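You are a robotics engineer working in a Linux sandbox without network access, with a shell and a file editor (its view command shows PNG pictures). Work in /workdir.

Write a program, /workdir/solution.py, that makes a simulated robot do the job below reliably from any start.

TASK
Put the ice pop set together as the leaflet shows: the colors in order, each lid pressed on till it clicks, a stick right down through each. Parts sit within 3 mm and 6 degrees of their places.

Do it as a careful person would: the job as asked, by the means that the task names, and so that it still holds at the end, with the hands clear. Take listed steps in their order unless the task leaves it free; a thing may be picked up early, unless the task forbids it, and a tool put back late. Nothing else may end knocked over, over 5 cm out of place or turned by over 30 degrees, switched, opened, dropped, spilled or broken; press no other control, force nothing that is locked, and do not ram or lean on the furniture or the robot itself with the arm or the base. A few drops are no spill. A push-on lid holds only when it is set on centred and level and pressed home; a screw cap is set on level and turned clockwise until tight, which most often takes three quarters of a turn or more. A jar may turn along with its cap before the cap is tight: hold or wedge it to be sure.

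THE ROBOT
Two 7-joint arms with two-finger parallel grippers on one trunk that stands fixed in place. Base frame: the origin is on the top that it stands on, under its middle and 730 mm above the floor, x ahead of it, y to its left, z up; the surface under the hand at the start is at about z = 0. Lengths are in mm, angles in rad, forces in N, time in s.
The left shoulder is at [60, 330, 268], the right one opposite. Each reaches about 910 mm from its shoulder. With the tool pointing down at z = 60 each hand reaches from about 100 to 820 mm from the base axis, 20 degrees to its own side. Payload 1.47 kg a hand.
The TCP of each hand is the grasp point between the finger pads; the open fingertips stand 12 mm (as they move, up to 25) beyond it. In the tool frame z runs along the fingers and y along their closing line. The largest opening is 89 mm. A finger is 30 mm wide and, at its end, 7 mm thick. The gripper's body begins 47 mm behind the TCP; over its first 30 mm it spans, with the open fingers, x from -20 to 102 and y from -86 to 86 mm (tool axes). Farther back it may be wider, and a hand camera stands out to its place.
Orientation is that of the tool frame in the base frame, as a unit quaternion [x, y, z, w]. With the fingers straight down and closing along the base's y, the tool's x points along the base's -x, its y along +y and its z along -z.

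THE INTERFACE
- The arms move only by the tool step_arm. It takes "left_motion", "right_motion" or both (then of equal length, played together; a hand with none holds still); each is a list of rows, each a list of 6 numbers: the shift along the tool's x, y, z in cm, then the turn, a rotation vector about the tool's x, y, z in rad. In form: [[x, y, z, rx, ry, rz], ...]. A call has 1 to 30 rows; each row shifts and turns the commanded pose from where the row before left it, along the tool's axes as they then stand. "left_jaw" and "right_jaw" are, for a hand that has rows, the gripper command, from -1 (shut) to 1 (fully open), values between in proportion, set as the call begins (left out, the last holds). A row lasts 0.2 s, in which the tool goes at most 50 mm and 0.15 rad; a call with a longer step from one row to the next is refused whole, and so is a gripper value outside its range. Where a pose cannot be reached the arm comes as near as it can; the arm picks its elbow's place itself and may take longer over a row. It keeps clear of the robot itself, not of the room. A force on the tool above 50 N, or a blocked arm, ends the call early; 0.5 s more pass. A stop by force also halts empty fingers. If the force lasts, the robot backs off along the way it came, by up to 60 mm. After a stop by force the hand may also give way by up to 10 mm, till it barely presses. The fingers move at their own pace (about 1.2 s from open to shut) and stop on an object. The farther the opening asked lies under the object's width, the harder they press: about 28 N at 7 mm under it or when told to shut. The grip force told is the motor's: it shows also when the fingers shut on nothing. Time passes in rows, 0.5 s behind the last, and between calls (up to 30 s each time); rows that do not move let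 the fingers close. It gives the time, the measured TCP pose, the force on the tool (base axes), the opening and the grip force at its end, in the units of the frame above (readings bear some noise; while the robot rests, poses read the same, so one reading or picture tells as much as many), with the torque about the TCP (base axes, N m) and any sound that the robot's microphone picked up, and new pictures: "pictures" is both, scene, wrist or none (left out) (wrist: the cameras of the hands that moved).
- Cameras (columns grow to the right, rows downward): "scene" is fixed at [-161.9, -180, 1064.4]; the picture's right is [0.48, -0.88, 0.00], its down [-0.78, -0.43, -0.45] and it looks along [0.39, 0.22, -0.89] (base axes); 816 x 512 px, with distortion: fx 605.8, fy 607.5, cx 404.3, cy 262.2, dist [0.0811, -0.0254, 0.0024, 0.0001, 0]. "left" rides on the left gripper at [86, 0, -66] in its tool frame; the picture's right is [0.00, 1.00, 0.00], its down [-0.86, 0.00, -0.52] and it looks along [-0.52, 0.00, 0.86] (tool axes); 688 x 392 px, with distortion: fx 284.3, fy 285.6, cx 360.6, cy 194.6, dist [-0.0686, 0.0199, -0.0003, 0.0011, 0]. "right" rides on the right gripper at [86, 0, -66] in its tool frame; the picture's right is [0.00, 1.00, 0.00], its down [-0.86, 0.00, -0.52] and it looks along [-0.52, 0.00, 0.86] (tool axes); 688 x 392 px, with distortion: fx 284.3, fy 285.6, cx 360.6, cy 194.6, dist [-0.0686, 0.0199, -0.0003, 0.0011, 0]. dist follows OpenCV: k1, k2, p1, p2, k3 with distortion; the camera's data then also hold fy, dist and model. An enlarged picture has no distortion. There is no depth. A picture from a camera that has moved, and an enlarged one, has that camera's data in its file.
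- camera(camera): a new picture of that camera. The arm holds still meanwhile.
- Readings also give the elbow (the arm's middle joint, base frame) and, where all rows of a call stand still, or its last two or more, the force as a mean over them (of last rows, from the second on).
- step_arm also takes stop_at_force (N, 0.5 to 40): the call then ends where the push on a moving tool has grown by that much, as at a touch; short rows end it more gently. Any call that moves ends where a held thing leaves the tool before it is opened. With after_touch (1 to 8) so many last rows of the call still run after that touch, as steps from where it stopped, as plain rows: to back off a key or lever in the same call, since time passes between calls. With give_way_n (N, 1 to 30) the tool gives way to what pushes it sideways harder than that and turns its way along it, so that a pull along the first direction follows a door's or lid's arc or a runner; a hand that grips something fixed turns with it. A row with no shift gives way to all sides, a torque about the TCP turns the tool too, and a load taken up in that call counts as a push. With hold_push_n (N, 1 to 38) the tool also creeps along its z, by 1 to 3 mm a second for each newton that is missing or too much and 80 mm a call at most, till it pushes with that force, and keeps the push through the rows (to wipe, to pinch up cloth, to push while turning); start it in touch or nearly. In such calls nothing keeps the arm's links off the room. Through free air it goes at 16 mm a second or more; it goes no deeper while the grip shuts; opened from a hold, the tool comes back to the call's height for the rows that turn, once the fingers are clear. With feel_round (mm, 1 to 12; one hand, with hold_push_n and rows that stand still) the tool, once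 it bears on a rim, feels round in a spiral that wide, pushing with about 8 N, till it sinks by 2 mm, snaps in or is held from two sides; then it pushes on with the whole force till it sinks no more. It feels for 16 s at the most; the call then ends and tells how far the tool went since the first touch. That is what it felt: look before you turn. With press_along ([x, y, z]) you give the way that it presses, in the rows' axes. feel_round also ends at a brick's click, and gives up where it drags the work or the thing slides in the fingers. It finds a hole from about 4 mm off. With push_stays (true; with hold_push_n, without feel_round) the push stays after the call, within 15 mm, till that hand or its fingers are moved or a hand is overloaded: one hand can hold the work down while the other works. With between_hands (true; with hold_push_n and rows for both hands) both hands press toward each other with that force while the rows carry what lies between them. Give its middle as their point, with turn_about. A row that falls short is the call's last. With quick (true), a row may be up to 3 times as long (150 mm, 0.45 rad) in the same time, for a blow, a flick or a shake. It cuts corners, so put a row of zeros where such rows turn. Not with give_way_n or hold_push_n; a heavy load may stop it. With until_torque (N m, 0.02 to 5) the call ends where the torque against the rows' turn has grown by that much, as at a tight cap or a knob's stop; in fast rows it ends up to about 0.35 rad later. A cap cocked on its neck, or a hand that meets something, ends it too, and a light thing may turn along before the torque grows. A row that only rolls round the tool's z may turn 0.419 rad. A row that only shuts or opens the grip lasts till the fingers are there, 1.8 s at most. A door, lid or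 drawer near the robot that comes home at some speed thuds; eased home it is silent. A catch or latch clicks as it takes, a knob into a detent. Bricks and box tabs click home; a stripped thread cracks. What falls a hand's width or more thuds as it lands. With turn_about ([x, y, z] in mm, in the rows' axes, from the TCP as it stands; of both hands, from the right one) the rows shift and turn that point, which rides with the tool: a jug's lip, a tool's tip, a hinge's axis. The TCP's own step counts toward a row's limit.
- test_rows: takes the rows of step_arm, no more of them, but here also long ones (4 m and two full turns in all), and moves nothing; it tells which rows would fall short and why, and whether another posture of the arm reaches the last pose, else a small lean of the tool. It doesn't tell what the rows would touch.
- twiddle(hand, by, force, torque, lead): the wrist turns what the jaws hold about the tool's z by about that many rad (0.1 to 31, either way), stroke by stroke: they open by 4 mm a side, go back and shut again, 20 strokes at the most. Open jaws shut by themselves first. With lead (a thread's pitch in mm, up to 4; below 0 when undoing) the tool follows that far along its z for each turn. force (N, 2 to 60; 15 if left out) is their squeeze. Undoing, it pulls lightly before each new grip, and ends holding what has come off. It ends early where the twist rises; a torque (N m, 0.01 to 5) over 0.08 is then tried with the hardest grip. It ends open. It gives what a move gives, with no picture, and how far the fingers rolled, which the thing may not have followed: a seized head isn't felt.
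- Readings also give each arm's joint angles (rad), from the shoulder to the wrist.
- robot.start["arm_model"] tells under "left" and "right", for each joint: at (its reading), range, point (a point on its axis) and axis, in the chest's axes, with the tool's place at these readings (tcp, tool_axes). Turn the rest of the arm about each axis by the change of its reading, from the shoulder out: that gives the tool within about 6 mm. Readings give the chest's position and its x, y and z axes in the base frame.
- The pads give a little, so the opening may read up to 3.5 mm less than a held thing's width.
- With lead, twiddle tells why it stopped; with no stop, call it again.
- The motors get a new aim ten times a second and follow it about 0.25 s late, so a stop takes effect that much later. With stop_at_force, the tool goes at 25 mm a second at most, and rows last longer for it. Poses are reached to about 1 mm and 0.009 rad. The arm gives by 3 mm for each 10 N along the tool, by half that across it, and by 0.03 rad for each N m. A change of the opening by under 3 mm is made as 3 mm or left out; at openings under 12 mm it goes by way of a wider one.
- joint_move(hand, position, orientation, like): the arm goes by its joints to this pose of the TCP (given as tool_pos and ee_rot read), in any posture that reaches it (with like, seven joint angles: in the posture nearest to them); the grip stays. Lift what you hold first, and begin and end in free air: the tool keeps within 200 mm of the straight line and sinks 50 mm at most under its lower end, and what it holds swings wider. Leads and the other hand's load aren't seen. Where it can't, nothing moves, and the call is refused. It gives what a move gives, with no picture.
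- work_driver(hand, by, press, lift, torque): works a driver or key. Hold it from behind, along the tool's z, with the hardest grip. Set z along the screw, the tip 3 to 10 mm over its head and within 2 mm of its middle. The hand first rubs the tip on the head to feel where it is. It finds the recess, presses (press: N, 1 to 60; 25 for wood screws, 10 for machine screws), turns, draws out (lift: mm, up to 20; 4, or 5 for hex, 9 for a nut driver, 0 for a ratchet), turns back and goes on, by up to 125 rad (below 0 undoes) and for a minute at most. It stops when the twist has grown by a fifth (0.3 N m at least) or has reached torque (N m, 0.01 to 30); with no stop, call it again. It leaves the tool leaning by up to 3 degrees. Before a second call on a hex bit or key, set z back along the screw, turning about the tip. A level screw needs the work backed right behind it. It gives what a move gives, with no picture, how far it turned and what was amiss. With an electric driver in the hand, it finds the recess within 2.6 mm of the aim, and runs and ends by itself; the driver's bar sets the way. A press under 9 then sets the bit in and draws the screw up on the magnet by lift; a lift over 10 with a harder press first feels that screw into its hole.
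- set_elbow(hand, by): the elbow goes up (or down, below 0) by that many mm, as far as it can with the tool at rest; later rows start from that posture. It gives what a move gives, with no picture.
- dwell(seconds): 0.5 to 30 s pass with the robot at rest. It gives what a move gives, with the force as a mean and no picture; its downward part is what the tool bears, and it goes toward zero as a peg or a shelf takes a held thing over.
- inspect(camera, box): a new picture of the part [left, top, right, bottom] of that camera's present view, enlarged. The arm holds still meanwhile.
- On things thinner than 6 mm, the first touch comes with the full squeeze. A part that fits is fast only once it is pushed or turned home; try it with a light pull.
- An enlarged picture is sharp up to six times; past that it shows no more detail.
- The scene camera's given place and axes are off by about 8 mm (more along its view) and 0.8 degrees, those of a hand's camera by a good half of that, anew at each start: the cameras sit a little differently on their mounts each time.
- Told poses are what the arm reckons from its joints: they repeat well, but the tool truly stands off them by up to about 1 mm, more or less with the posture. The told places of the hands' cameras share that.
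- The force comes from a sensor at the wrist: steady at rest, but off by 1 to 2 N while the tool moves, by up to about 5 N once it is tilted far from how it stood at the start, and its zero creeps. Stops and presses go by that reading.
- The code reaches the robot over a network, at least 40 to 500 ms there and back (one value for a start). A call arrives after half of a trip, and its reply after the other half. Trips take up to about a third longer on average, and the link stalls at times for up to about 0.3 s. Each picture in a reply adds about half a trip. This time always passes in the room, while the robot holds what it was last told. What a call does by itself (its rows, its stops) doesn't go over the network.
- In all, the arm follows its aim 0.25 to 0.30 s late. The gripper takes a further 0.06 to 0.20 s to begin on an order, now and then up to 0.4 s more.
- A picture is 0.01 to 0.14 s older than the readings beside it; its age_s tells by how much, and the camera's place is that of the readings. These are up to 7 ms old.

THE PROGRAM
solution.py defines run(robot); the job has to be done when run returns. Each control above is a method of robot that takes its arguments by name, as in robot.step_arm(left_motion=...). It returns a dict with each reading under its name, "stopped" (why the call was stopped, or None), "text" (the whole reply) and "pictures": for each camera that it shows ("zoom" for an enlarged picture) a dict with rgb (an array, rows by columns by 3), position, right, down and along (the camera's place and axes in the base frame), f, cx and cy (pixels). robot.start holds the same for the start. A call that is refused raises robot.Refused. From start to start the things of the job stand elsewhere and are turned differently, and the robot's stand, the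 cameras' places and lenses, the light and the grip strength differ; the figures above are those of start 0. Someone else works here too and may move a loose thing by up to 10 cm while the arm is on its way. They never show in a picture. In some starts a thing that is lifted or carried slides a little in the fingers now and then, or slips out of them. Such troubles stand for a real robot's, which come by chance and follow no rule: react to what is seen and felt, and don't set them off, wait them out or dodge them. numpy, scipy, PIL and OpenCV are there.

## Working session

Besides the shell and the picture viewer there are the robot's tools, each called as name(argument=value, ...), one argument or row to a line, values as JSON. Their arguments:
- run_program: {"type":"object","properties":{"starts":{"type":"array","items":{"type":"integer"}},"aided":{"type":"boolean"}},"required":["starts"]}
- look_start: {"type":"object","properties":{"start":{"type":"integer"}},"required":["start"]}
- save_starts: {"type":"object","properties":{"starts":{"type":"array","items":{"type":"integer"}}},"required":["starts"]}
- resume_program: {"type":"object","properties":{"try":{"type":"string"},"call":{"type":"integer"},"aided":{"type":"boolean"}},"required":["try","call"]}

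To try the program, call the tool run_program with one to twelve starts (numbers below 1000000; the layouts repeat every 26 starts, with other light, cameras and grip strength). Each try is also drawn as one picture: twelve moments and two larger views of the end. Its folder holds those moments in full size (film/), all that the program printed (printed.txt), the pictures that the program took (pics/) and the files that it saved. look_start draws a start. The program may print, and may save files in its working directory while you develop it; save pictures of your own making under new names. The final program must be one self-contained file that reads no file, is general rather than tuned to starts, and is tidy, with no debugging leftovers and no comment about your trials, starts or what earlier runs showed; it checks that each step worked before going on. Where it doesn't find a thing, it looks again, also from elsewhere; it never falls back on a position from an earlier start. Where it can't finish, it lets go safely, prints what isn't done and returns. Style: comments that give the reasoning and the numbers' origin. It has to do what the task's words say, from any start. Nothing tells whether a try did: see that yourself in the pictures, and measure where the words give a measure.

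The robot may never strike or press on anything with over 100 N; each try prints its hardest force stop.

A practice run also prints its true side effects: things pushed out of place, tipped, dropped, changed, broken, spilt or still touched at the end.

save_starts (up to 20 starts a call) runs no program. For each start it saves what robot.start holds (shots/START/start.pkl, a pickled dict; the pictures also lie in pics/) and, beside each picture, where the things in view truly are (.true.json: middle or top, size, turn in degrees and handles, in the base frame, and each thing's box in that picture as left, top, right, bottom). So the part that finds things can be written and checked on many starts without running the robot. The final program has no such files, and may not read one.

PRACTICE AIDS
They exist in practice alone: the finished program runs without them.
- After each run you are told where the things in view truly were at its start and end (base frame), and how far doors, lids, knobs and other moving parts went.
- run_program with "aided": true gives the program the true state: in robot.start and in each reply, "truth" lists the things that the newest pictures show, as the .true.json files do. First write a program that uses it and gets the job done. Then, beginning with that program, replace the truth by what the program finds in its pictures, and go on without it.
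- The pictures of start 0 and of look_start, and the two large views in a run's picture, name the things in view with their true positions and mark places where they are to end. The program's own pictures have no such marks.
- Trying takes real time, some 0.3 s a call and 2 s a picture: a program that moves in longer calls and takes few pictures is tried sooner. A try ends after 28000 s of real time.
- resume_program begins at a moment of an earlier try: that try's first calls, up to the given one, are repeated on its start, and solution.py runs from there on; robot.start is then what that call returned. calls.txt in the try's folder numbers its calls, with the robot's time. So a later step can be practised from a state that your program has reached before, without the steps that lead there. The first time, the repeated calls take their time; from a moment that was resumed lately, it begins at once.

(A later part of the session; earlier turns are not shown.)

```bash
cd /workdir && cat src/h_planning.py
```

```text
# ---------------------------------------------------------------------------------------------
# Planning: which hand takes a part, and how
# ---------------------------------------------------------------------------------------------

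CRUISE = 100.0          # fingertips and loads travel this high, above the loose parts (82 at most)
LID_TIPS_BACK = 40.0    # a lid let go on its edge at this lean settles upright; by its shape, up to 64


class Grip:
    """A way to hold a part that has that lean (and spin about its own z): where it is that wide, at
    that point of it. The fingers' lowest corner comes depth mm below the point. A tilted hand reaches
    nearer or farther, but has less of its pads on the part. With shy, the point lies that share of
    the way over to their foremost corner, which keeps them back from a column that the part stands
    against. A fallen part is taken with the hand tilted one way and set upright with it tilted the
    other, so half its lean is the best tilt. A tight grip only lifts it out of a tight place."""

    def __init__(self, width, point, depth, tilt, yaw=0.0, lean=0.0, spin=0.0, cost=0.0, shy=0.0,
                 slant=0.0, tight=False):
        self.width, self.tilt, self.lean, self.tight = width, tilt, lean, tight
        self.opening = min(width + (8 if tight else 16), WIDEST)
        self.pinch = np.r_[0.0, 0.0, point][-3:]
        # These grips serve under the robot's shoulder, so their way up has to slant.
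        self.slant = 0.7 if shy or (abs(tilt) > 40 and not lean) else slant
        self.cost = cost + abs(abs(tilt) - (0 if tight else lean / 2)) / 2 + 40 * self.slant + 10 * shy
        sin, cos = np.sin(np.radians(tilt)), np.cos(np.radians(tilt))
        # The point lies on the pads, as far from their ends as from one of their sides.
        inset = depth / (cos + abs(sin))
        across = np.sign(sin) * (15 - inset) * (1 - 2 * shy)
        rest = frame(pitch=lean) @ frame(yaw=spin)
        self.tool = (inverse(rest) @ tool_down(carry(rest, self.pinch), yaw, tilt)
                     @ frame((across, 0, inset - fingertip_reach(width))))

    def fits(self, gap):
        """The opening reads up to 3.5 mm under a held thing's width."""
        return max(self.width - 4.5, 2) < gap < self.width + 2


def way_up(tool, slant):
    """A hand's way for each mm of height, along its pads. On a slant a tilted hand also draws back."""
    ahead, across = tool[:3, 2] * (1, 1, 0), tool[:3, 1]
    way = UP - slant * ahead / max(np.linalg.norm(ahead), 0.3)
    if abs(across[2]) > 0.1:
        way -= (way @ across) * across
    return way / max(way[2], 0.3)


def grips(width, point, depth, tilts=(0, 15, -15, 23, -23, 30, -30, 45, 60), **how):
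    return [Grip(width, point, depth, tilt, **how) for tilt in tilts]


# With its camera upward a hand can tilt by 65 degrees over the table, with it downward by 35.
GRIPS = {
    STAND: (grips(12, 54, 12, yaw=90) + grips(56, 57, 12, cost=6)
            + grips(12, (0, 20, 54), 9, (30, 45, 60), yaw=90, shy=1)
            + grips(12, (0, 20, 54), 9, (-30, -45), yaw=-90, shy=1)
            + grips(56, 57, 8, (30, -30, 45, -45, 60), shy=1)
            + grips(56, 50, 5.5, (0, 30, 45, 60), lean=FALLEN[STAND][0])
            + grips(56, 30, 5.5, (0, 30, 45, 60), yaw=180, lean=FALLEN[STAND][0], cost=15)
            + grips(12, (0, -14, 50), 12, (0, 45, 60), lean=90, spin=-90)),      # on its narrow side
    PLATE: (grips(56, 5, 3.5, [0])
            + grips(56, 7.5, 3, (0, 20, -20), cost=8)               # when it lies askew on something
            + grips(56, (45, 0, 7.5), 3, (0, 20, -20), cost=30)),
    MOLD: (grips(37, 74, 6.5)                   # by the neck, which stays above the plate
           + grips(43, 64, 8, (30, -30, 45, -45, 60), shy=1)
           + grips(43, 64, 14, (0, 22, 37, 52), lean=FALLEN[MOLD][0])
           + grips(43, 64, 14, (0, 30, 50), yaw=180, lean=FALLEN[MOLD][0], cost=15)
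           + grips(30, 20, 9, (-35, -42), yaw=180, lean=180, shy=1)),
    LID: (grips(16, 18.5, 6)                    # by the chimney; the tips press on the deck
          + grips(44.3, 10, 1.6, (30, -30), shy=0.5, cost=30)
          + grips(44.3, 6, 9, (0, 65), lean=FALLEN[LID][0])
          + grips(44.3, 6, 9, (0, -35), yaw=180, lean=FALLEN[LID][0])
          + grips(44.3, 6, 7, [20], lean=180)),
    STICK: (grips(6, STICK_LENGTH - 15, 10, (0, 15, -15, 30, -30))
            + grips(6, STICK_LENGTH - 25, 2.2, (30, 45, 60), lean=90)
            + grips(6, STICK_LENGTH / 2, 2.2, (0, 30, 60), lean=90)),
}


def tight_grips(lean, *holds, yaws=(0, 180)):
    """Tight grips for each (width, point, depth), from both sides, also for under the rack."""
    tilts = (0, 15, 30, 45, 60, -15, -30)
    return [Grip(*hold, tilt, yaw, lean, slant=slant, tight=True)
            for hold, yaw, slant, tilt in itertools.product(holds, yaws, (0, 0.7, 1.5), tilts)]


# Anywhere along the part, or from end to end.
TIGHT_GRIPS = {
    STAND: (tight_grips(FALLEN[STAND][0], (56, 4, 8), (56, 30, 6.5), (56, 62, 4.5))
            + tight_grips(FALLEN[STAND][0], (82, (0, -PEG_Y, 41), 6.2), (82, (0, PEG_Y, 41), 6.2),
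                          yaws=(90, 270))),
    PLATE: [],
    MOLD: (tight_grips(FALLEN[MOLD][0], (27.5, 6, 7), (32, 35, 7), (43, 70, 7))
           + tight_grips(FALLEN[MOLD][0], (80, 40, 6), yaws=(90, 270))
           + tight_grips(180, (27.5, 6, 7), yaws=[0])),
    LID: (tight_grips(FALLEN[LID][0], (44.3, 6, 5)) + tight_grips(180, (44.3, 6, 5), yaws=[0])
          + tight_grips(90, (LID_DECK, (-18, 0, 6), 5), yaws=(90, 270))),
    STICK: tight_grips(90, *((6, STICK_LENGTH - back, 2.2) for back in (5, 25, 45, STICK_LENGTH / 2))),
}


class Seat:
    """Where a part goes: at offset from the middle of its supports, depth mm after it enters.
    A seat without supports is a spot on the table; there it may be let go in another pose."""

    def __init__(self, supports, offset, depth=0.0, slanted=None):
        self.supports, self.offset, self.depth, self.slanted = supports, offset, depth, slanted

    @property
    def pose(self):
        if len(self.supports) == 2:
            first, second = (support.pose[:3, 3] for support in self.supports)
            x, y, _ = second - first
            return frame((first + second) / 2, np.degrees(np.arctan2(y, x))) @ self.offset
        return self.supports[0].pose @ self.offset if self.supports else self.offset

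    @property
    def release(self):
        return self.pose if self.slanted is None else self.slanted

    @property
    def rise(self):
        """From seated to the height at which the part arrives."""
        return max(CRUISE - self.pose[2, 3], self.depth + 35) if self.supports else CRUISE


def spot_for(part, place, lean):
    """A seat on the table for a part that is let go with that lean."""
    release = place @ part.shape.lying(lean)
    return Seat([], place @ part.shape.lying(0), slanted=release) if lean < 45 else Seat([], release)


# Which hand takes the part with which grip from which pose, and how the tool stands at both ends.
Plan = collections.namedtuple("Plan", "cost arm grip start pick place seat", defaults=(None, None))


class Planner(Survey):
    """Plans how a part gets to its seat."""

    def __init__(self, robot):
        super().__init__(robot)
        self.failed = []            # (arm, tool pose) that did not work

    def approach(self, arm, grip, part, pose, rise, but=(), slant=0.0):
        """The cost and tool pose of the best way to come down on a part that lies so, of those
        that its symmetry allows."""
        tools = np.array([pose @ frame(yaw=turn) @ grip.tool
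                          for turn in np.arange(0, 360, part.shape.period or 15)])
        tools = [tool for tool in tools if tool[2, 2] < -0.3 and abs(tool[2, 1]) < 0.35 + 0.25 * grip.tight
                 and not any(who is arm and distance(tool, bad) < 25 and angle_between(tool, bad) < 20
                             for who, bad in self.failed)]
        if not tools:
            return np.inf, None
        joints, reached = self.reach(arm, [shifted(tool, height * way_up(tool, slant)) for tool in tools
                                           for height in (0, 15, rise / 2, rise)])
        joints, reached = joints.reshape(-1, 4, 7), reached.reshape(-1, 4).all(1)
        reached &= abs(np.diff(joints, axis=1)).max((1, 2)) < 0.8
        if not reached.any():
            return np.inf, None
        tools, joints, kin = np.array(tools)[reached], joints[reached], arm.kinematics
        room = self.room(arm, grip.opening, [part, *but], floor=0.0)
        clear = room.clearance(joints.reshape(-1, 7), True).reshape(-1, 4)
        if slant:
            laden = self.room(arm, grip.width, [part], load_balls(part.shape, inverse(grip.tool)), floor=0.0)
            clear[:, 2] = np.minimum(clear[:, 2], laden.clearance(joints[:, 2]))
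        slack = np.minimum(joints - kin.low, kin.high - joints).min((1, 2))
        costs = (np.where(clear.min(1) > 2, np.maximum(20 - clear, 0).sum(1) / 2, np.inf)
                 + 40 * np.maximum(0.3 - slack, 0) + 20 * np.maximum(1.1 - joints[..., 3].min(1), 0)
                 + 40 * abs(tools[:, 2, 1]) + abs(joints[:, 0, 6] - arm.joints[6]) / 4)
        for k in costs.argsort()[:np.isfinite(costs).sum()]:
            # The plate is thin enough to lie between those four heights.
            between = np.linspace(joints[k, :-1], joints[k, 1:], 6)[1:-1].reshape(-1, 7)
            if clear[k].min() > 20 or room.clearance(between, True).min() > 1:
                return costs[k], tools[k]
        return np.inf, None

    def comes_free(self, part, pose, up):
        """Whether the part passes everything on that way up, but for what it stands in."""
        points = carry(pose, np.linspace(part.shape.corners, part.shape.middle, 6))
        others = [thing for thing in self.known(part) + self.fixed
                  if Solids([thing]).distance(points, 1).min() > -4]
        gaps = Solids(others).distance(np.array([points + height * up for height in range(0, 100, 5)]), 1)
        return gaps.min() > min(gaps[0].min(), 0) - 2.5

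    def ways_to(self, part, pose, tight=False):
        """The first half of a plan for each way to take the part from that pose, best first."""
        starts = [pose]
        if part.shape is STICK and lean_of(pose) > 45:      # either end may become its top
            starts.append(restated(STICK, pose, reverse=True))
        choices = GRIPS[part.shape] + (TIGHT_GRIPS[part.shape] if tight else [])
        ways = []
        for start, arm, grip in itertools.product(starts, self.arms, choices):
            if abs(lean_of(start) - grip.lean) < 75:
                cost, tool = self.approach(arm, grip, part, start, CRUISE, slant=grip.slant)
                if np.isfinite(cost) and (pose is not part.pose or part.former is None
                                          or self.comes_free(part, start, way_up(tool, grip.slant))):
                    ways.append(Plan(cost + grip.cost, arm, grip, start, tool))
        return sorted(ways, key=lambda way: way.cost)

    def approach_seat(self, arm, grip, part, seat):
        """Like approach, for the seat. A part that lay on its side is first stood on the table, to be
        taken anew where the camera sees it well; a stick alone cannot stand. A slanting grip is a last
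        resort for a seat, and so is a tilted one for a lid, which level fingertips press most evenly."""
        pressed = part.shape is LID and bool(seat.supports)
        if seat.supports and ((grip.lean and part.shape is not STICK) or (pressed and grip.width > 16)):
            return np.inf, None
        cost, tool = self.approach(arm, grip, part, seat.release, seat.rise, seat.supports * pressed)
        return cost + 80 * bool(seat.supports and grip.slant) + 60 * bool(pressed and grip.tilt), tool

    def plan(self, part, ways, seat):
        """The best plan to take the part to the seat in one of these ways; None if there is none."""
        best = None
        for way in ways:
            if not (best and best.cost < way.cost):
                cost, place = self.approach_seat(way.arm, way.grip, part, seat)
                if way.cost + cost < (best.cost if best else np.inf):
                    best = way._replace(cost=way.cost + cost, place=place, seat=seat)
        return best

    def free_spots(self, part, lean=0.0):
        """Seats on the table with room round them, those nearest to the part and tray first."""
        spots = grid(range(-100, 640, 30), range(-660, 661, 30), [0])
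        yaws = np.arange(0, 360 if lean > 10 else part.shape.period or 1, 45)
        # Its footprint is taken for a row of discs.
        half = abs(carry(part.shape.lying(lean), part.shape.corners)).max(0) * (1, 1, 0)
        radius = half[:2].min()
        spine = np.linspace(-1, 1, 1 + 2 * int(half.max() / radius))[:, None] * np.maximum(half - radius, 0)
        discs = spots[:, None, None] + [carry(frame(15 * UP, yaw), spine) for yaw in yaws]
        room = Solids(self.known(part) + self.fixed).distance(discs, radius + 70)
        for normal, place, _ in self.sides:
            room = np.minimum(room, place - discs @ normal - 30)
        room = room.min(2) - radius
        detour = sum(np.linalg.norm(spots - thing.pose[:3, 3], axis=1) for thing in (part, self.tray))
        chosen = []
        for k in np.argsort(detour / 8 - np.minimum(room.max(1), 70)):
            if room[k].max() > 25 and all(np.linalg.norm(spots[k] - spots[other]) > 60 for other in chosen):
                chosen.append(k)
        return [spot_for(part, frame(spots[k], yaw), lean) for k in chosen[:25] for yaw in yaws[room[k] > 25]]

    def route(self, part, seat):
        """The next move toward the seat; None if there is none. Where no one grip serves both
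        ends, that is a move to a free spot from which another grip, or the other hand, goes on.
        A part that cannot be set upright from where it lies is first laid down elsewhere."""
        ways = self.ways_to(part, part.pose)
        best = self.plan(part, ways, seat)
        lowest = best.cost if best else np.inf
        upright = LID_TIPS_BACK if part.shape is LID and lean_of(part.pose) > 75 else 0
        leans = [upright] * (part.shape is not STICK)
        if part.shape is STICK or lean_of(part.pose) > 10:
            leans += FALLEN[part.shape][:1]
        for lean in leans if ways else ():
            for count, stop in enumerate(self.free_spots(part, lean) if lean == upright or not best else ()):
                if lowest < 40 + 4 * count:
                    break
                goal = seat
                if lean != upright and part.shape is not STICK:
                    goal = spot_for(part, stop.pose @ inverse(part.shape.lying(lean)), upright)
                first = self.plan(part, ways, stop)
                second = first and self.plan(part, self.ways_to(part, stop.pose), goal)
                if second and first.cost + second.cost + 30 < lowest:
                    best, lowest = first, first.cost + second.cost + 30
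        return best

    def clear_away(self, thing, parts):
        """A plan that takes the thing out into the open, away from these parts, and lays it down
        as it lay or in the nearest way that it can rest; None if there is none."""
        ways = self.ways_to(thing, thing.pose, tight=True)
        now = lean_of(thing.pose)
        rest = min([0] + FALLEN[thing.shape], key=lambda lean: abs(lean - now))
        for lean in [rest] + [now] * int(min(now, 3 * abs(now - rest)) > 45) if ways else ():
            for spot in self.free_spots(thing, lean):
                if min(distance(spot.pose, part.pose) for part in parts) > 130 + thing.shape.radius:
                    if plan := self.plan(thing, ways, spot):
                        return plan
        return None

    def neighbours(self, parts):
        """These parts and the loose ones near them, the nearest first."""
        nearness = {thing: min(distance(thing.pose, part.pose) for part in parts) for thing in self.known()
                    if thing.shape in FALLEN and not (thing.seated or thing.base)}
        return [thing for thing in sorted(nearness, key=nearness.get)
                if nearness[thing] < 100 + thing.shape.radius]
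```

```bash
cd /workdir && cat src/i_handling.py
```

```text
# ---------------------------------------------------------------------------------------------
# Handling: measuring a part and its seat, picking it up and setting it in
# ---------------------------------------------------------------------------------------------

GOOD_FIT = 0.4          # share of a part's edge found in the picture; wrong places stay under 0.3
TOUCH = 5.0             # N; the force sensor errs by up to 3 N while the tool moves
SLIDE = 14.0            # the most that a part is taken to have slid down in the hand unseen
SIDEWAYS_GIVE = 0.15    # mm/N, the arm's give across the tool
# A part that meets the rim of its seat is tried again at these offsets, times the width of the range
# in which it goes in. They reach farthest along the hand's heading, where the camera judges worst.
PROBES = np.array([(0, 0, 0), (1, 0, 0), (-1, 0, 0), (0, 0.7, 0), (0, -0.7, 0), (2, 0, 0), (-2, 0, 0)])
CATCH = {STAND: 2.5, PLATE: 2.0, MOLD: 6.0, LID: 1.3, STICK: 3.0}


def landmarks(thing, near):
    """Points on the thing's edges; on a large thing only those close to that point."""
    loops = [loop for _, loop in thing.shape.marks] + [thing.shape.corners]
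    points = carry(thing.pose, np.vstack(loops))
    if thing.shape.radius > 100:
        points = points[np.linalg.norm((points - near)[:, :2], axis=1) < 70]
    return points[::1 + len(points) // 60]


def lowest_point(tool, gap):
    return finger_shape(gap).bottom(tool)


class Handler(Planner):
    """Moves one part at a time."""

    # Measuring ---------------------------------------------------------------------------------

    def visible(self, arm, pose, thing, points):
        """The share of these points of the thing that the camera sees with the tool at that pose."""
        view = arm.view.with_gap(arm.gap).from_tool(pose)
        others = self.known(thing, arm.load) + self.fixed
        held = [arm.load.at(pose @ arm.load.grip)] if arm.load else []
        seen = view.sees(points, Solids(others + held), 6)
        # A stick has no outline against another.
        alike = Solids([other for other in self.sticks if other in others and thing.shape is STICK])
        return (seen & ~alike.hide(points, 2 * points - view.eye, margin=5)).mean()

    def backdrop(self, arm, pose):
        """The share of the load's outline that has bare table behind it with the tool at that pose."""
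        eye = (pose @ TOOL_TO_CAMERA)[:3, 3]
        corners = carry(pose @ arm.load.grip, arm.load.shape.corners[::3])
        points = np.linspace(corners, corners.mean(0), 3).reshape(-1, 3)
        ground = eye + (points - eye) * eye[2] / np.maximum(eye[2] - points[:, 2:], 40)
        hidden = Solids(self.known(arm.load) + self.fixed).hide(ground * (1, 1, 0), eye, 10, margin=12)
        return ((self.overhang(ground) == 0) & ~hidden).mean()

    def vantages(self, arm, pose, worth):
        """Takes the hand to the place near that pose that is worth the most, and then to two others
        if asked. The tool keeps its direction, so that the arm errs there much as at the pose."""
        heading = frame(yaw=yaw_of(pose) + 180)[:3, :3]
        shifts = grid((-100, -50, 0, 35, 70, 110), (0, -70, 70), (0, 50, 110))
        poses = np.array([shifted(pose, heading @ shift) for shift in shifts])
        joints, reached = self.reach(arm, poses)
        load = load_balls(arm.load.shape, arm.load.grip) if arm.load else ()
        clear = self.room(arm, arm.gap, load=load).clearance(joints)
        merits = np.full(len(poses), -np.inf)
        for k in np.flatnonzero(reached & (clear > 4)):
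            merits[k] = worth(poses[k]) - np.linalg.norm(shifts[k]) / 700 - max(14 - clear[k], 0) / 40
        for _ in range(3):
            best = merits.argmax()
            if not np.isfinite(merits[best]):
                return
            note("vantage", shifts[best], merits[best], clear[best])
            merits[np.linalg.norm(shifts - shifts[best], axis=1) < 60] = -np.inf
            try:
                self.go(arm, poses[best])
            except Blocked:
                continue
            yield

    def observe(self, arm, pose, thing, points):
        """Measures a resting thing from that pose, or from as near it as shows these points."""
        trouble = Blocked(f"the {arm.hand} hand cannot get a view of the {thing.name}")
        for _ in self.vantages(arm, pose, lambda tool: min(self.visible(arm, tool, thing, points), 0.85)):
            if self.measure_resting(arm, thing, points):
                return
            trouble = Missing(thing)
        raise trouble

    def measure(self, arm, thing, points, trials, about):
        """Fits the thing to an enlarged picture of these points; None if it is not there. A trial
        is (handicap, spread): one picture leaves some motions open, so an unlikely one has to fit
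        clearly better."""
        view = self.zoom(arm, points, 12)
        others = Solids(self.known(thing) + self.links(arm))
        # A part that has fallen into the tray lies in the rack's shade, and shows less of its edge.
        best, lead = None, GOOD_FIT - 0.1 * self.in_tray(thing)
        for handicap, spread in trials if view else ():
            if lead < 1 - handicap:
                keep_case(view, thing, self.known(thing), spread, about)
                pose, share = fit([view], thing, others, spread, about)
                if thing.shape is STICK:    # the block's grain passes for up to 0.7 of one, but is darker
                    share -= 0.35 * (1 - painted(view, thing.at(pose), others))
                note("measure", thing.name, "share", share, "pose", pose, "change", inverse(about) @ pose @ inverse(thing.pose) @ about)
                keep(view, thing.at(pose), self.known(thing))
                if share - handicap > lead:
                    best, lead = pose, share - handicap
        return best

    def measure_resting(self, arm, thing, points):
        """Measures a thing that rests on the table or in the rack, so that its height is known.
        Tells whether it is there."""
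        standing = lean_of(thing.pose) < 10
        turn = 1.0 if thing.shape.radius > 100 else 2.5 * (bool(thing.shape.period) or not standing)
        lean = 1.5 * (thing.shape is STICK and standing)        # sticks stand loosely in their holes
        about = frame(points[points[:, 2] > np.median(points[:, 2]) - 1].mean(0), yaw_of(thing.pose))
        # The narrow trial is for faint edges next to strong ones, which draw the wide one away.
        pose = self.measure(arm, thing, points, [(0, (4, 4, 0.3, lean, lean, turn)),
                                                 (0.1, (1, 1, 0.3, lean / 2, lean / 2, turn / 2))], about)
        # The plate's holes repeat, so a close look cannot tell how far it has been moved.
        if pose is None or (thing is self.plate and distance(pose, thing.pose) > 8):
            return False
        thing.pose = shifted(pose, (thing.pose[2, 3] - pose[2, 3]) * UP)
        return True

    def measure_load(self, arm, grip, near):
        """Finds how the part lies in the hand. The pads centre it and square it up between them,
        but it can slide and swing along them, downward above all. Edges behind it would pass for
        its own, so it is held over bare table for that."""
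        part = arm.load
        turn = 0.7 * bool(part.shape.period)
        swing = {PLATE: 0.6, STICK: 2.0}.get(part.shape, 1.0)
        drop = 0.5 if part.shape is STICK else 6.0      # a stick's slide looks like a swing; a touch tells
        trials = [(0, (0.8, 0.5, drop, 0.4, swing, turn)), (0.1, (3, 0.5, drop, 0.4, 4 * swing, turn)),
                  (0.15, (6, 0.5, 6, 0.4, 10 * swing, turn))]
        for _ in self.vantages(arm, near, lambda tool: self.backdrop(arm, tool)):
            self.check_load(arm, grip)
            pose = self.measure(arm, part, carry(part.pose, part.shape.corners), trials,
                                frame(carry(part.pose, grip.pinch), yaw_of(arm.pose)))
            if pose is not None:
                part.pose, part.grip = pose, inverse(arm.pose) @ pose
                return
        raise Trouble(f"the {part.name} does not lie in the hand as it should")

    def check_load(self, arm, grip):
        if not grip.fits(arm.gap):
            raise Trouble(f"the {arm.hand} hand has no proper hold of the {arm.load.name}")

    # Moving near things ------------------------------------------------------------------------

    def align(self, arm, pose):
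        """Goes to the pose, and takes up what the arm falls short of it."""
        if not self.glide(arm, pose, stride=20.0, pause=2):
            raise Blocked(f"the {arm.hand} arm was stopped: {self.readings['stopped']}")
        if distance(arm.pose, pose) > 3 or angle_between(arm.pose, pose) > 2:
            raise Blocked(f"the {arm.hand} hand did not get to {np.round(pose[:3, 3])}")
        if np.linalg.norm(arm.pose[:2, 3] - pose[:2, 3]) > 0.7:
            self.glide(arm, pose, pause=2)

    def lower(self, arm, pose):
        """Straight down to the pose, or until it touches something; tells by how much it is short
        of the pose. A true touch stops the hand twice at the same height."""
        height = np.inf
        while height - arm.pose[2, 3] > 1:
            height = arm.pose[2, 3]
            if self.glide(arm, pose, stride=5.0, stop_at_force=TOUCH):
                break
        return arm.pose[2, 3] - pose[2, 3]

    def raise_hand(self, arm, by, slant=0.0):
        self.glide(arm, shifted(arm.pose, by * way_up(arm.pose, slant)), stride=15.0, pause=2)

    def press(self, arm, force):
        """Presses straight down until a click or that force, and eases off. The arm gives sideways
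        under a load, which would drag the rack along, so the push grows in small steps, each of
        which takes that back."""
        def step(down):
            aim = shifted(line, (arm.pose[2, 3] - down - line[2, 3]) * UP)
            self.glide(arm, shifted(aim, SIDEWAYS_GIVE * (arm.force - zero) * (1, 1, 0)), pause=2)
            return (arm.force - zero)[2]

        line, zero = arm.pose, arm.force * (1, 1, 0)
        push = 0.0
        for _ in range(30):
            if self.clicked or push > force:
                break
            push = step(1.5)
        for _ in range(20):
            if push < 3:
                break
            push = step(-2.0)

    # Moving a part -----------------------------------------------------------------------------

    def grasp(self, part, plan, top):
        """Comes down on the part from above that height and shuts the jaws on it."""
        arm, grip, part.pose = plan.arm, plan.grip, plan.start
        hold = inverse(part.pose) @ plan.pick
        tips = lowest_point(plan.pick, grip.width)
        over = top + 6 - tips
        hover = max(over + 30, CRUISE + 10 - tips)
        up = way_up(plan.pick, grip.slant)
        self.set_jaws(arm, grip.opening)
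        self.observe(arm, shifted(plan.pick, hover * up), part, landmarks(part, part.middle))
        target = part.pose @ hold
        self.travel(arm, shifted(target, hover * up))
        if not self.can_glide(arm, target, shifted(target, CRUISE * up)):
            raise Blocked(f"the {arm.hand} hand cannot get down to the {part.name}")
        self.align(arm, shifted(target, over * up))
        # The last look comes from just above it: it may have been moved meanwhile.
        points = landmarks(part, part.middle)
        if self.visible(arm, arm.pose, part, points) > 0.4:
            if not self.measure_resting(arm, part, points):
                raise Missing(part)
            target = part.pose @ hold
            if distance(arm.pose, shifted(target, over * up)) > 2:
                self.align(arm, shifted(target, over * up))
        # A lying stick is so thin that the fingertips have to feel for what it lies on.
        feel = 2.0 * (part.shape is STICK and grip.lean > 0)
        short = self.lower(arm, shifted(target, -feel * UP))
        if short > 2 + feel:
            raise Blocked(f"the fingers met something on their way down to the {part.name}")
        if feel and self.readings["stopped"]:
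            self.raise_hand(arm, 0.8)
        self.glide(arm, gap=0, pause=2)
        if not grip.fits(arm.gap):
            self.glide(arm, gap=grip.opening, pause=2)
            raise Blocked(f"the fingers did not shut on the {part.name} as they should")
        part.grip = inverse(arm.pose) @ part.pose
        # Shutting has pushed it to the middle between the pads.
        part.grip[1, 3] -= carry(part.grip, grip.pinch)[1]

    def pick(self, part, plan):
        self.grasp(part, plan, part.shape.top(part.pose))
        plan.arm.load, part.former = part, part.pose
        self.raise_hand(plan.arm, CRUISE, plan.grip.slant)
        part.base = None
        self.check_load(plan.arm, plan.grip)

    def seated_tool(self, arm, seat):
        """The tool's pose with its load in the seat, turned as little as its symmetry allows."""
        part = arm.load
        turn = yaw_of(inverse(seat.release) @ part.pose)
        if part.shape.period:
            turn -= wrapped(turn, part.shape.period)
        return seat.release @ frame(yaw=turn) @ inverse(part.grip)

    def insert(self, part, plan, probes):
        """Measures the supports with the hand that brings the part, and sets the part in."""
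        arm, seat = plan.arm, plan.seat
        above = shifted(plan.place, seat.rise * UP)
        for support in seat.supports:
            self.observe(arm, above, support, landmarks(support, seat.pose[:3, 3]))
        self.measure_load(arm, plan.grip, above)
        target = self.seated_tool(arm, seat)
        self.travel(arm, shifted(target, seat.rise * UP))
        if not self.can_glide(arm, target):
            raise Blocked(f"the {arm.hand} hand cannot take the {part.name} down")
        for offset in CATCH[part.shape] * PROBES[:probes if seat.supports else 1]:
            aim = shifted(target, carry(frame(yaw=yaw_of(target)), offset))
            self.align(arm, shifted(aim, (seat.depth + SLIDE) * UP))
            self.clicked = False    # the touch alone may already snap a lid on
            short = self.lower(arm, shifted(aim, -8 * UP)) - 8
            note("touch", part.name, "off", arm.pose[:3, 3] - target[:3, 3])
            self.check_load(arm, plan.grip)
            # On a rim or a peg it stops at least 6 mm short; a stick, 58 mm.
            if -4 < short < (SLIDE if part.shape is STICK else 4):
                if part.shape is LID and seat.supports:
                    self.press(arm, 35)
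                    if not self.clicked:
                        raise Misfit(f"the {part.name} did not click")
                return
            slide = short - seat.depth
            if -5 < slide <= 2.5:       # it is on the rim, or on the bevel inside that
                self.raise_hand(arm, 6)
                continue
            if part.shape is STICK and seat.supports and short > SLIDE:
                slide = self.sound(arm, shifted(aim, (seat.depth + LID_DECK - LID_TOP) * UP))
            elif slide < 0:
                break
            # It has slid down in the hand by that much, and needs another look.
            part.grip = inverse(arm.pose) @ shifted(part.pose, -slide * UP)
            break
        raise Misfit(f"the {part.name} does not go into its place")

    def sound(self, arm, level):
        """How far a stick has slid down in the hand. With the tool at that level its tip should
        meet the lid's deck, which it feels for 15 mm aside, between the chimney and the edge."""
        beside = level @ frame((0, 15, 0))
        self.raise_hand(arm, max(level[2, 3] + 35 - arm.pose[2, 3], 15))
        self.align(arm, shifted(beside, (arm.pose[2, 3] - beside[2, 3]) * UP))
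        slide = self.lower(arm, shifted(beside, -20 * UP)) - 20
        note("sound", slide)
        return slide * bool(self.readings["stopped"])

    def place(self, part, plan):
        arm, seat = plan.arm, plan.seat
        for probes in (1, 3, len(PROBES)):
            try:
                self.insert(part, plan, probes)
                break
            except (Misfit, Missing) as trouble:
                if probes == len(PROBES) or not arm.load:
                    raise
                note("TROUBLE in place", trouble)
                self.raise_load(arm, seat.pose[2, 3] + seat.rise)
                if isinstance(trouble, Missing):
                    self.find_again(trouble.thing)
                    plan = plan._replace(place=self.approach_seat(arm, plan.grip, part, seat)[1])
                    if plan.place is None or not (trouble.thing.seated or trouble.thing is self.tray):
                        raise Blocked(f"the {arm.hand} hand no longer reaches the place of the {part.name}")
        self.let_go(arm, plan.grip.width + 10)
        part.pose = frame((*part.pose[:2, 3], seat.pose[2, 3]), yaw_of(part.pose), lean_of(seat.pose))
        if seat.supports:
            part.seated, part.base = True, self.tray
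        points = landmarks(part, part.middle)
        if not (self.visible(arm, arm.pose, part, points) > 0.4 and self.measure_resting(arm, part, points)):
            self.observe(arm, arm.pose, part, points)
        note("placed", part.name, "off seat", inverse(seat.pose) @ part.pose, "in tray", inverse(self.tray.pose) @ part.pose)
        # One picture hardly tells how far away a stick is; once in its lid, it stands where that does.
        astray = seat.supports and distance(part.pose, seat.pose) > (20 if part.shape is STICK else 8)
        if astray or (seat.supports and part.shape is STICK):
            part.pose = seat.pose
        if astray:
            raise Missing(part)

    def raise_load(self, arm, level):
        """Straight up, until the load's lowest point is at that level."""
        self.raise_hand(arm, max(level - arm.load.shape.bottom(arm.load.pose), 0))

    def let_go(self, arm, gap, top=0.0):
        """Opens the jaws, and goes straight up until the fingers are clear of what they held."""
        top = arm.load.shape.top(arm.load.pose) if arm.load else top
        arm.load = None
        self.glide(arm, gap=gap, pause=2)
        self.raise_hand(arm, max(max(top + 35, CRUISE + 10) - lowest_point(arm.pose, gap), 0))

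    def put_aside(self, arm):
        """Sets the load down by feel, however it lies in the hand: on a free spot if the hand gets
        to one, else where it is."""
        part = arm.load
        self.raise_load(arm, RACK_TOP)
        height = arm.pose[2, 3] - part.shape.bottom(part.pose)
        room = self.room(arm, arm.gap + 20, floor=0.0)
        for spot, turn in itertools.product(self.free_spots(part, lean_of(part.pose)), (0, 180)):
            # The hand keeps its tilt, and turns the part as the spot has it.
            tool = frame(yaw=yaw_of(spot.pose) + turn - yaw_of(part.pose)) @ shifted(arm.pose, -part.middle)
            tool = shifted(tool, carry(spot.pose, part.shape.middle))
            tool[2, 3] = height
            joints, reached = self.reach(arm, [tool, shifted(tool, CRUISE * UP)])
            if reached.all() and room.clearance(joints, True).min() > 2:
                with contextlib.suppress(Blocked):
                    self.go(arm, shifted(tool, CRUISE * UP))
                    break
        down = min(arm.pose[2, 3] - height + 25, lowest_point(arm.pose, arm.gap) - 2)
        self.lower(arm, shifted(arm.pose, -down * UP))
        self.let_go(arm, arm.gap + 20)
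```

```bash
cd /workdir && cat src/k_job.py src/z_dev.py tmp/main_full.py tmp/main_final.py; cat tmp/t46.py tmp/t70.py tmp/ed.py
```

```text
# ---------------------------------------------------------------------------------------------
# The job
# ---------------------------------------------------------------------------------------------

LID_ON_MOLD = 71.0      # the height of a clicked lid's edge on its mold
MOLD_FLOOR = 4.0
MOVES = 12              # the most that one part is given, with relays and mishaps
# The plate's play on the pegs and a mold's in the plate add up to nearly 4 mm. Of the 3 mm allowed,
# the stick's play in the lid takes 0.5 and the measure's doubt as much again.
CENTRED = 1.7


class Assembly(Handler):
    """Works through the leaflet."""

    def steps(self):
        """The leaflet's steps, each as a list of (part, seat)."""
        yield [(stand, Seat([self.tray], frame((x, 0, TRAY_FLOOR)), SOCKET_TOP - TRAY_FLOOR))
               for stand, x in zip(self.stands, (-SOCKET_X, SOCKET_X))]
        yield [(self.plate, Seat(self.stands, frame(STAND_TOP * UP), PEG_TOP - STAND_TOP))]
        if self.plate.pose[:3, 0] @ self.tray.pose[:3, 0] < 0:
            self.plate.pose = self.plate.pose @ frame(yaw=180)
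        hung = PLATE_TOP - COLLAR_UNDERSIDE
        yield [(mold, Seat([self.plate], frame((PITCH * (k - 2), 0, hung)), COLLAR_UNDERSIDE))
               for k, mold in enumerate(self.molds)]
        yield [(lid, Seat([mold], frame(LID_ON_MOLD * UP), MOLD_TOP - LID_ON_MOLD))
               for lid, mold in zip(self.lids, self.molds)]
        below = LID_ON_MOLD - MOLD_FLOOR
        yield [(stick, Seat([lid], frame(-below * UP), LID_TOP + below))
               for stick, lid in zip(self.sticks, self.lids)]

    def still_to_do(self):
        """What is left of the first step that is not done."""
        left = ([(part, seat) for part, seat in step if not part.seated] for step in self.steps())
        return next(filter(None, left), [])

    def next_move(self, to_do):
        """(part, plan). What has fallen into the tray comes first, as it may be in the others' way.
        A part that cannot go on from where it is is taken out into the open. Where that cannot be
        done, ways that have failed are tried again, and then its neighbours moved."""
        parts = [part for part, _ in to_do]
        while True:
            for part, seat in sorted(to_do, key=lambda pair: not self.in_tray(pair[0])):
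                if plan := self.route(part, seat) or (self.in_tray(part) and self.clear_away(part, [part])):
                    return part, plan
            stuck = [part for part in parts if not self.ways_to(part, part.pose)]
            for thing in stuck if self.failed else self.neighbours(parts):
                if plan := self.clear_away(thing, parts):
                    return thing, plan
            if not self.failed:
                raise Blocked(f"no hand can take the {parts[0].name} to its place")
            self.failed.clear()

    def move(self, part, plan):
        """One move of a part. After a mishap the hand is emptied and the things are found again,
        so that the next move starts from what is truly there."""
        note("PLAN", part.name, plan.arm.hand, "tilt", plan.grip.tilt, "width", plan.grip.width, "cost", plan.cost, "relay" * (not plan.seat.supports), plan.pick, plan.place)
        arm, tool = plan.arm, plan.pick
        try:
            self.pick(part, plan)
            tool = plan.place
            self.place(part, plan)
        except Trouble as trouble:
            note("TROUBLE", trouble)
            lost = [trouble.thing] if isinstance(trouble, Missing) else []
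            if not lost:
                self.failed.append((arm, tool))
            if arm.load:
                lost.append(part)
                with contextlib.suppress(Dropped):
                    self.put_aside(arm)
            self.let_go(arm, arm.gap + 10 * isinstance(trouble, Dropped))
            if isinstance(trouble, Dropped) and distance(part.pose, part.former) < 40:
                part.pose, lost = part.former, []       # it has hardly left its place; the next look tells
            for thing in lost:
                self.find_again(thing)
        checkpoint(self, part.name)

    def assemble(self):
        self.floor = CRUISE - 15
        self.stands.sort(key=lambda stand: carry(inverse(self.tray.pose), stand.middle)[0])
        moves = collections.Counter()
        while to_do := self.still_to_do():
            part, plan = self.next_move(to_do)
            moves[part] += 1
            if moves[part] > MOVES:
                raise Trouble(f"the {part.name} would not go into its place")
            self.move(part, plan)
        self.centre_molds()

    def measure_set(self):
        """The way from each lid to its place over the tray. Lids and tray are measured in the same
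        pictures, one picture at a time, so that the arm's errors cancel."""
        places = np.array([(PITCH * (k - 2), 0) for k in range(len(self.lids))])
        for arm in sorted(self.arms, key=lambda arm: arm.parked):
            sums, weights = np.zeros(places.shape), np.zeros(len(places))
            for view in self.circle(arm, self.tray):
                (tray, trust), *lids = [
                    fit([view], thing, Solids(self.known(thing)), (3, 3, 0, 0, 0, bool(thing.shape.period)))
                    for thing in (self.tray, *self.lids)]
                weight = smoothstep(np.minimum([share for _, share in lids], trust), GOOD_FIT, 0.8)
                sums += weight[:, None] * [(inverse(tray) @ pose)[:2, 3] for pose, _ in lids]
                weights += weight
            if weights.min() > 1:
                note("SEEN", arm.hand, *(sums / weights[:, None] - places), weights)
                return (places - sums / weights[:, None]) @ self.tray.pose[:3, :2].T
        raise Trouble("the finished set could not be measured")

    def centre_molds(self):
        """Pressing lids and feeding sticks in shifts the molds within their play. Each that is too
        far off is taken by its lid's chimney, with the stick between the fingers, and moved back."""
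        for rounds_left in range(4, -1, -1):
            off = [(k, way) for k, way in enumerate(self.measure_set()) if np.linalg.norm(way) > CENTRED]
            if not off:
                return
            for k, way in off if rounds_left else ():
                with contextlib.suppress(Trouble):      # the next measure tells what has come of it
                    self.nudge(self.lids[k], self.molds[k], way)
            checkpoint(self, "nudge")
        raise Trouble("off their middles: " + ", ".join(
            f"the {self.molds[k].name} by {np.linalg.norm(way):.1f} mm" for k, way in off))

    def nudge(self, lid, mold, way):
        options = [(*self.approach(arm, grip, lid, lid.pose, CRUISE, [mold]), arm, grip)
                   for arm in self.arms for grip in GRIPS[LID] if not (grip.lean or grip.slant)]
        cost, tool, arm, grip = min(options, key=lambda each: each[0] + 10 * each[2].parked + each[3].cost)
        if not np.isfinite(cost):
            raise Blocked(f"no hand can get at the {lid.name}")
        try:
            self.grasp(lid, Plan(cost, arm, grip, lid.pose, tool), RACK_TOP)
            lid.pose = shifted(lid.pose, way)
            goal = lid.pose @ inverse(lid.grip)
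            for _ in range(4):
                if np.linalg.norm((goal - arm.pose)[:2, 3]) > 0.4:
                    self.glide(arm, goal, pause=2)
            note("NUDGE", lid.name, arm.hand, way, "left", (goal - arm.pose)[:3, 3], "force", arm.force)
        except Blocked:
            self.failed.append((arm, tool))
            raise
        finally:
            self.let_go(arm, grip.opening, RACK_TOP)

    def withdraw(self):
        """Empties the hands and takes them away from the set."""
        for arm in sorted(self.arms, key=lambda arm: not arm.load):
            with contextlib.suppress(Trouble):
                if arm.load:
                    self.put_aside(arm)
                self.park(arm)


# DEV
import pickle, time, builtins, warnings
warnings.filterwarnings('ignore',message='Gimbal')
LOG=open('log.txt','w')
def log(*a): builtins.print(*a,file=LOG,flush=True)
def note(*args):
    out=[]
    for a in args:
        if isinstance(a,np.ndarray) and a.shape==(4,4):
            out.append(str(np.round(np.r_[a[:3,3],Rotation.from_matrix(a[:3,:3]).as_euler('ZYX',degrees=True)],1).tolist()))
        elif isinstance(a,(np.ndarray,tuple)): out.append(str(np.round(np.array(a,float),2).tolist()))
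        elif isinstance(a,(float,np.floating)): out.append('%.2f'%a)
        else: out.append(str(a))
    log(*out)
class Spy:
    def __init__(s,robot):
        s.r=robot; s.start=robot.start; s.Refused=robot.Refused; s.n=0
    def __getattr__(s,name):
        def f(**k):
            try: r=getattr(s.r,name)(**k)
            except s.r.Refused as e:
                s.n+=1; log('   #%d REFUSED'%s.n,name,{a:np.round(b,2).tolist() if isinstance(b,list) else b for a,b in k.items() if 'motion' not in a},e); raise
            s.n+=1
            if name=='test_rows': return r
            extra=[l[:120] for l in r['text'].split('\n') if l and not l.startswith('stopped') and not l.startswith(('left_','right_','chest','time_s','truth')) and 'joints allow' not in l]
            h=k.get('hand') or k.get('camera') or ('left' if 'left_motion' in k else 'right')
            if name in('step_arm','joint_move'):
                log('   #%d t=%.1f %s %s'%(s.n,r['time_s'],name[:5],h[0]),r[h+'_tool_pos'],'F',r[h+'_contact_force'],'gap',r[h+'_finger_gap'],'q',np.round(r[h+'_joint angles'],2).tolist(),{a:b for a,b in k.items() if a not in('hand','position','orientation','like') and 'motion' not in a} or '',(r['stopped'] or '')[:75],extra or '')
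            elif name in('camera','inspect'): log('   #%d'%s.n,name,h,k.get('box',''))
            return r
        return f
import os
KEPT=[0]
def keep(view,thing,others):
    KEPT[0]+=1; os.makedirs('fits',exist_ok=True)
    im=np.clip(view.rgb*view.gray,0,255).astype(np.uint8)[:,:,::-1].copy(); raw=im.copy()
    e=Edges(view,thing,Solids(others+view.robot))
    if len(e.points):
        e.match(thing.pose,3); m=e.misses(thing.pose); p=view.project(carry(thing.pose,e.points))
        for q,w,mm in zip(p,e.weight,m):
            cv2.circle(im,tuple(np.rint(q*16).astype(int)),14,(0,255,0) if w>.5 and abs(mm)<0.8+0.2*view.scale_at(thing.middle) else ((0,255,255) if w>.5 else (255,0,255)),-1,cv2.LINE_AA,4)
    cv2.putText(im,'%d %s'%(KEPT[0],thing.name),(5,20),0,.7,(255,255,255),2)
    cv2.imwrite('fits/%03d.jpg'%KEPT[0],im); log('      fit picture',KEPT[0])
def keep_case(view,thing,others,spread,about):
    os.makedirs('cases',exist_ok=True)
    pickle.dump(dict(n=KEPT[0]+1,f=view.focal[0],told=view.told,mount=view.arm.mount,gap=view.arm.gap,gray=view.gray,thing=(thing.name,thing.pose),others=[(t.name,t.pose) for t in others],spread=spread,about=about,held=thing is view.arm.load),open('cases/%03d.pkl'%(KEPT[0]+1),'wb'))
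def state_of(w):
    return dict(things=[(t.name,t.pose,t.seated) for t in w.things],more=[(t.base and w.things.index(t.base),t.former) for t in w.things],stands=[w.things.index(s) for s in w.stands],mounts=[a.mount for a in w.arms],sides=w.sides,start=w.dev_start,n=w.robot.n,readings={k:v for k,v in w.readings.items() if k!='pictures'})
def checkpoint(w,name):
    pickle.dump(state_of(w),open('cp_%03d.pkl'%w.robot.n,'wb')); log('CHECKPOINT',w.robot.n,name,'t',w.readings['time_s'],'cpu %.0f'%time.process_time())
def restore(cls,robot,path):
    S=pickle.load(open(path,'rb')); spy=Spy(robot); spy.start=dict(S['start']); spy.start.update(robot.start); spy.start.update(S['readings']); spy.n=S['n']
    w=cls(spy); w.dev_start=S['start']; w.sides=S['sides']
    for t,(n,p,s) in zip(w.things,S['things']): t.pose,t.seated=p,s
    for t in w.things:
        if t.seated: t.base=w.tray
    for t,(b,f) in zip(w.things,S.get('more',[])): t.base,t.former=b and w.things[b],f
    w.floor=85
    w.stands=[w.things[k] for k in S['stands']]
    for a,m in zip(w.arms,S['mounts']): a.mount=m
    for a in w.arms: w.look(a)
    return w
def truth_in_tray(robot):
    T=[]
    for c in ('scene','left','right'):
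        r=robot.camera(camera=c)['truth']; T+=r if isinstance(r,list) else r['things']
    T={(t['name'],tuple(t['centre'])):t for t in T}
    tray=[t for t in T.values() if t['name']=='drip tray'][0]; F=inverse(frame(tray['centre'],tray['yaw']))
    out=[]
    for (n,c),t in sorted(T.items()):
        p=carry(F,c); pitch=138 if 'stand' in n else 50
        if abs(p[1])<20 and n!='drip tray' and 'stick' not in n: out.append('%s(%.1f %.1f)'%(n[:3]+n[-3],p[0]-pitch*round(p[0]/pitch),p[1]))
    log('TRUTH tray',tray['centre'],tray['yaw'],*out)
def run(robot):
    import traceback
    w=Assembly(Spy(robot)); w.dev_start={k:v for k,v in robot.start.items() if k!='pictures'}
    keepv=[]; look=w.look
    def look2(arm):
        v=look(arm); keepv.append((w.robot.n,arm.hand,dict((k,x) for k,x in w.readings.items() if k not in('pictures',)))); return v
    w.look=look2
    try:
        try: w.find_everything()
        finally: pickle.dump(dict(keep=keepv,start=w.dev_start,sides=w.sides,things=[(th.name,th.pose) for th in w.things],mounts=[a.mount for a in w.arms]),open('survey.pkl','wb'))
        checkpoint(w,'survey')
        w.assemble(); w.withdraw()
    except Exception:
        log(traceback.format_exc()); print(traceback.format_exc()[-300:])


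def run(robot):
    job = Assembly(robot)
    try:
        job.find_everything()
        job.assemble()
    except Trouble as trouble:
        print(f"Not finished: {trouble}.")
        parts = [*job.stands, job.plate, *job.molds, *job.lids, *job.sticks]
        print("Not in place:", ", ".join(part.name for part in parts if not part.seated) or "none")
    finally:
        job.withdraw()
exec(open('/workdir/tmp/off.py').read())
def note(*a): print(*[P(x) if isinstance(x,np.ndarray) and x.shape==(4,4) else (round(x,2) if isinstance(x,float) else x) for x in a])
d='/workdir/runs/045_start46/'
w=offline(d+'cp_845.pkl')
views=[]
for n,h in ((935,'left'),(942,'right'),(945,'right'),(952,'left'),(959,'right')):
    a=w.arms[h=='right']; views.append(View(loadpic(d+'pics/%d_%s.png'%(n,h)),a.mount,10,arm=a))
s=w.sticks[2]; s.base=None
for k in (3,5):
    s.former=frame((279,-56,150)); s.pose=None
    t=time.time(); w.identify(views[:k],[s]); print(k,time.time()-t)
ims=[]
for v in views:
    im=overlay(v,[s] if s.pose is not None else [],scale=3)[::-1,::-1]; c=v.project(np.array([280,-55,130.]))*3
    x,y=np.clip(c.astype(int)-200,0,None); ims.append(im[y:y+400,x:x+400])
sheet(ims,3)
exec(open('/workdir/tmp/simplan.py').read().split("if __name__")[0])
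for cp,idx in (('048_start70/cp_064.pkl',None),('048_start70/cp_117.pkl',None),('045_start44/cp_06*',None)):
    w=offline(glob.glob('/workdir/runs/'+cp)[0]); t=time.time()
    part=min(w.stands,key=lambda s:s.pose[0,3]); print(cp,P(part.pose))
    ways=w.ways_to(part,part.pose,True); print('%.0fs'%(time.time()-t),[(round(p.cost),p.arm.hand[0],p.grip.width,p.grip.tilt,p.grip.slant,P(p.pick)) for p in ways][:12])
print(w.sides)
def sub(f,a,b):
    f='/workdir/src/'+[x for x in __import__('os').listdir('/workdir/src') if x.startswith(f)][0]
    s=open(f).read(); assert s.count(a)==1,(f,a,s.count(a)); open(f,'w').write(s.replace(a,b))
```

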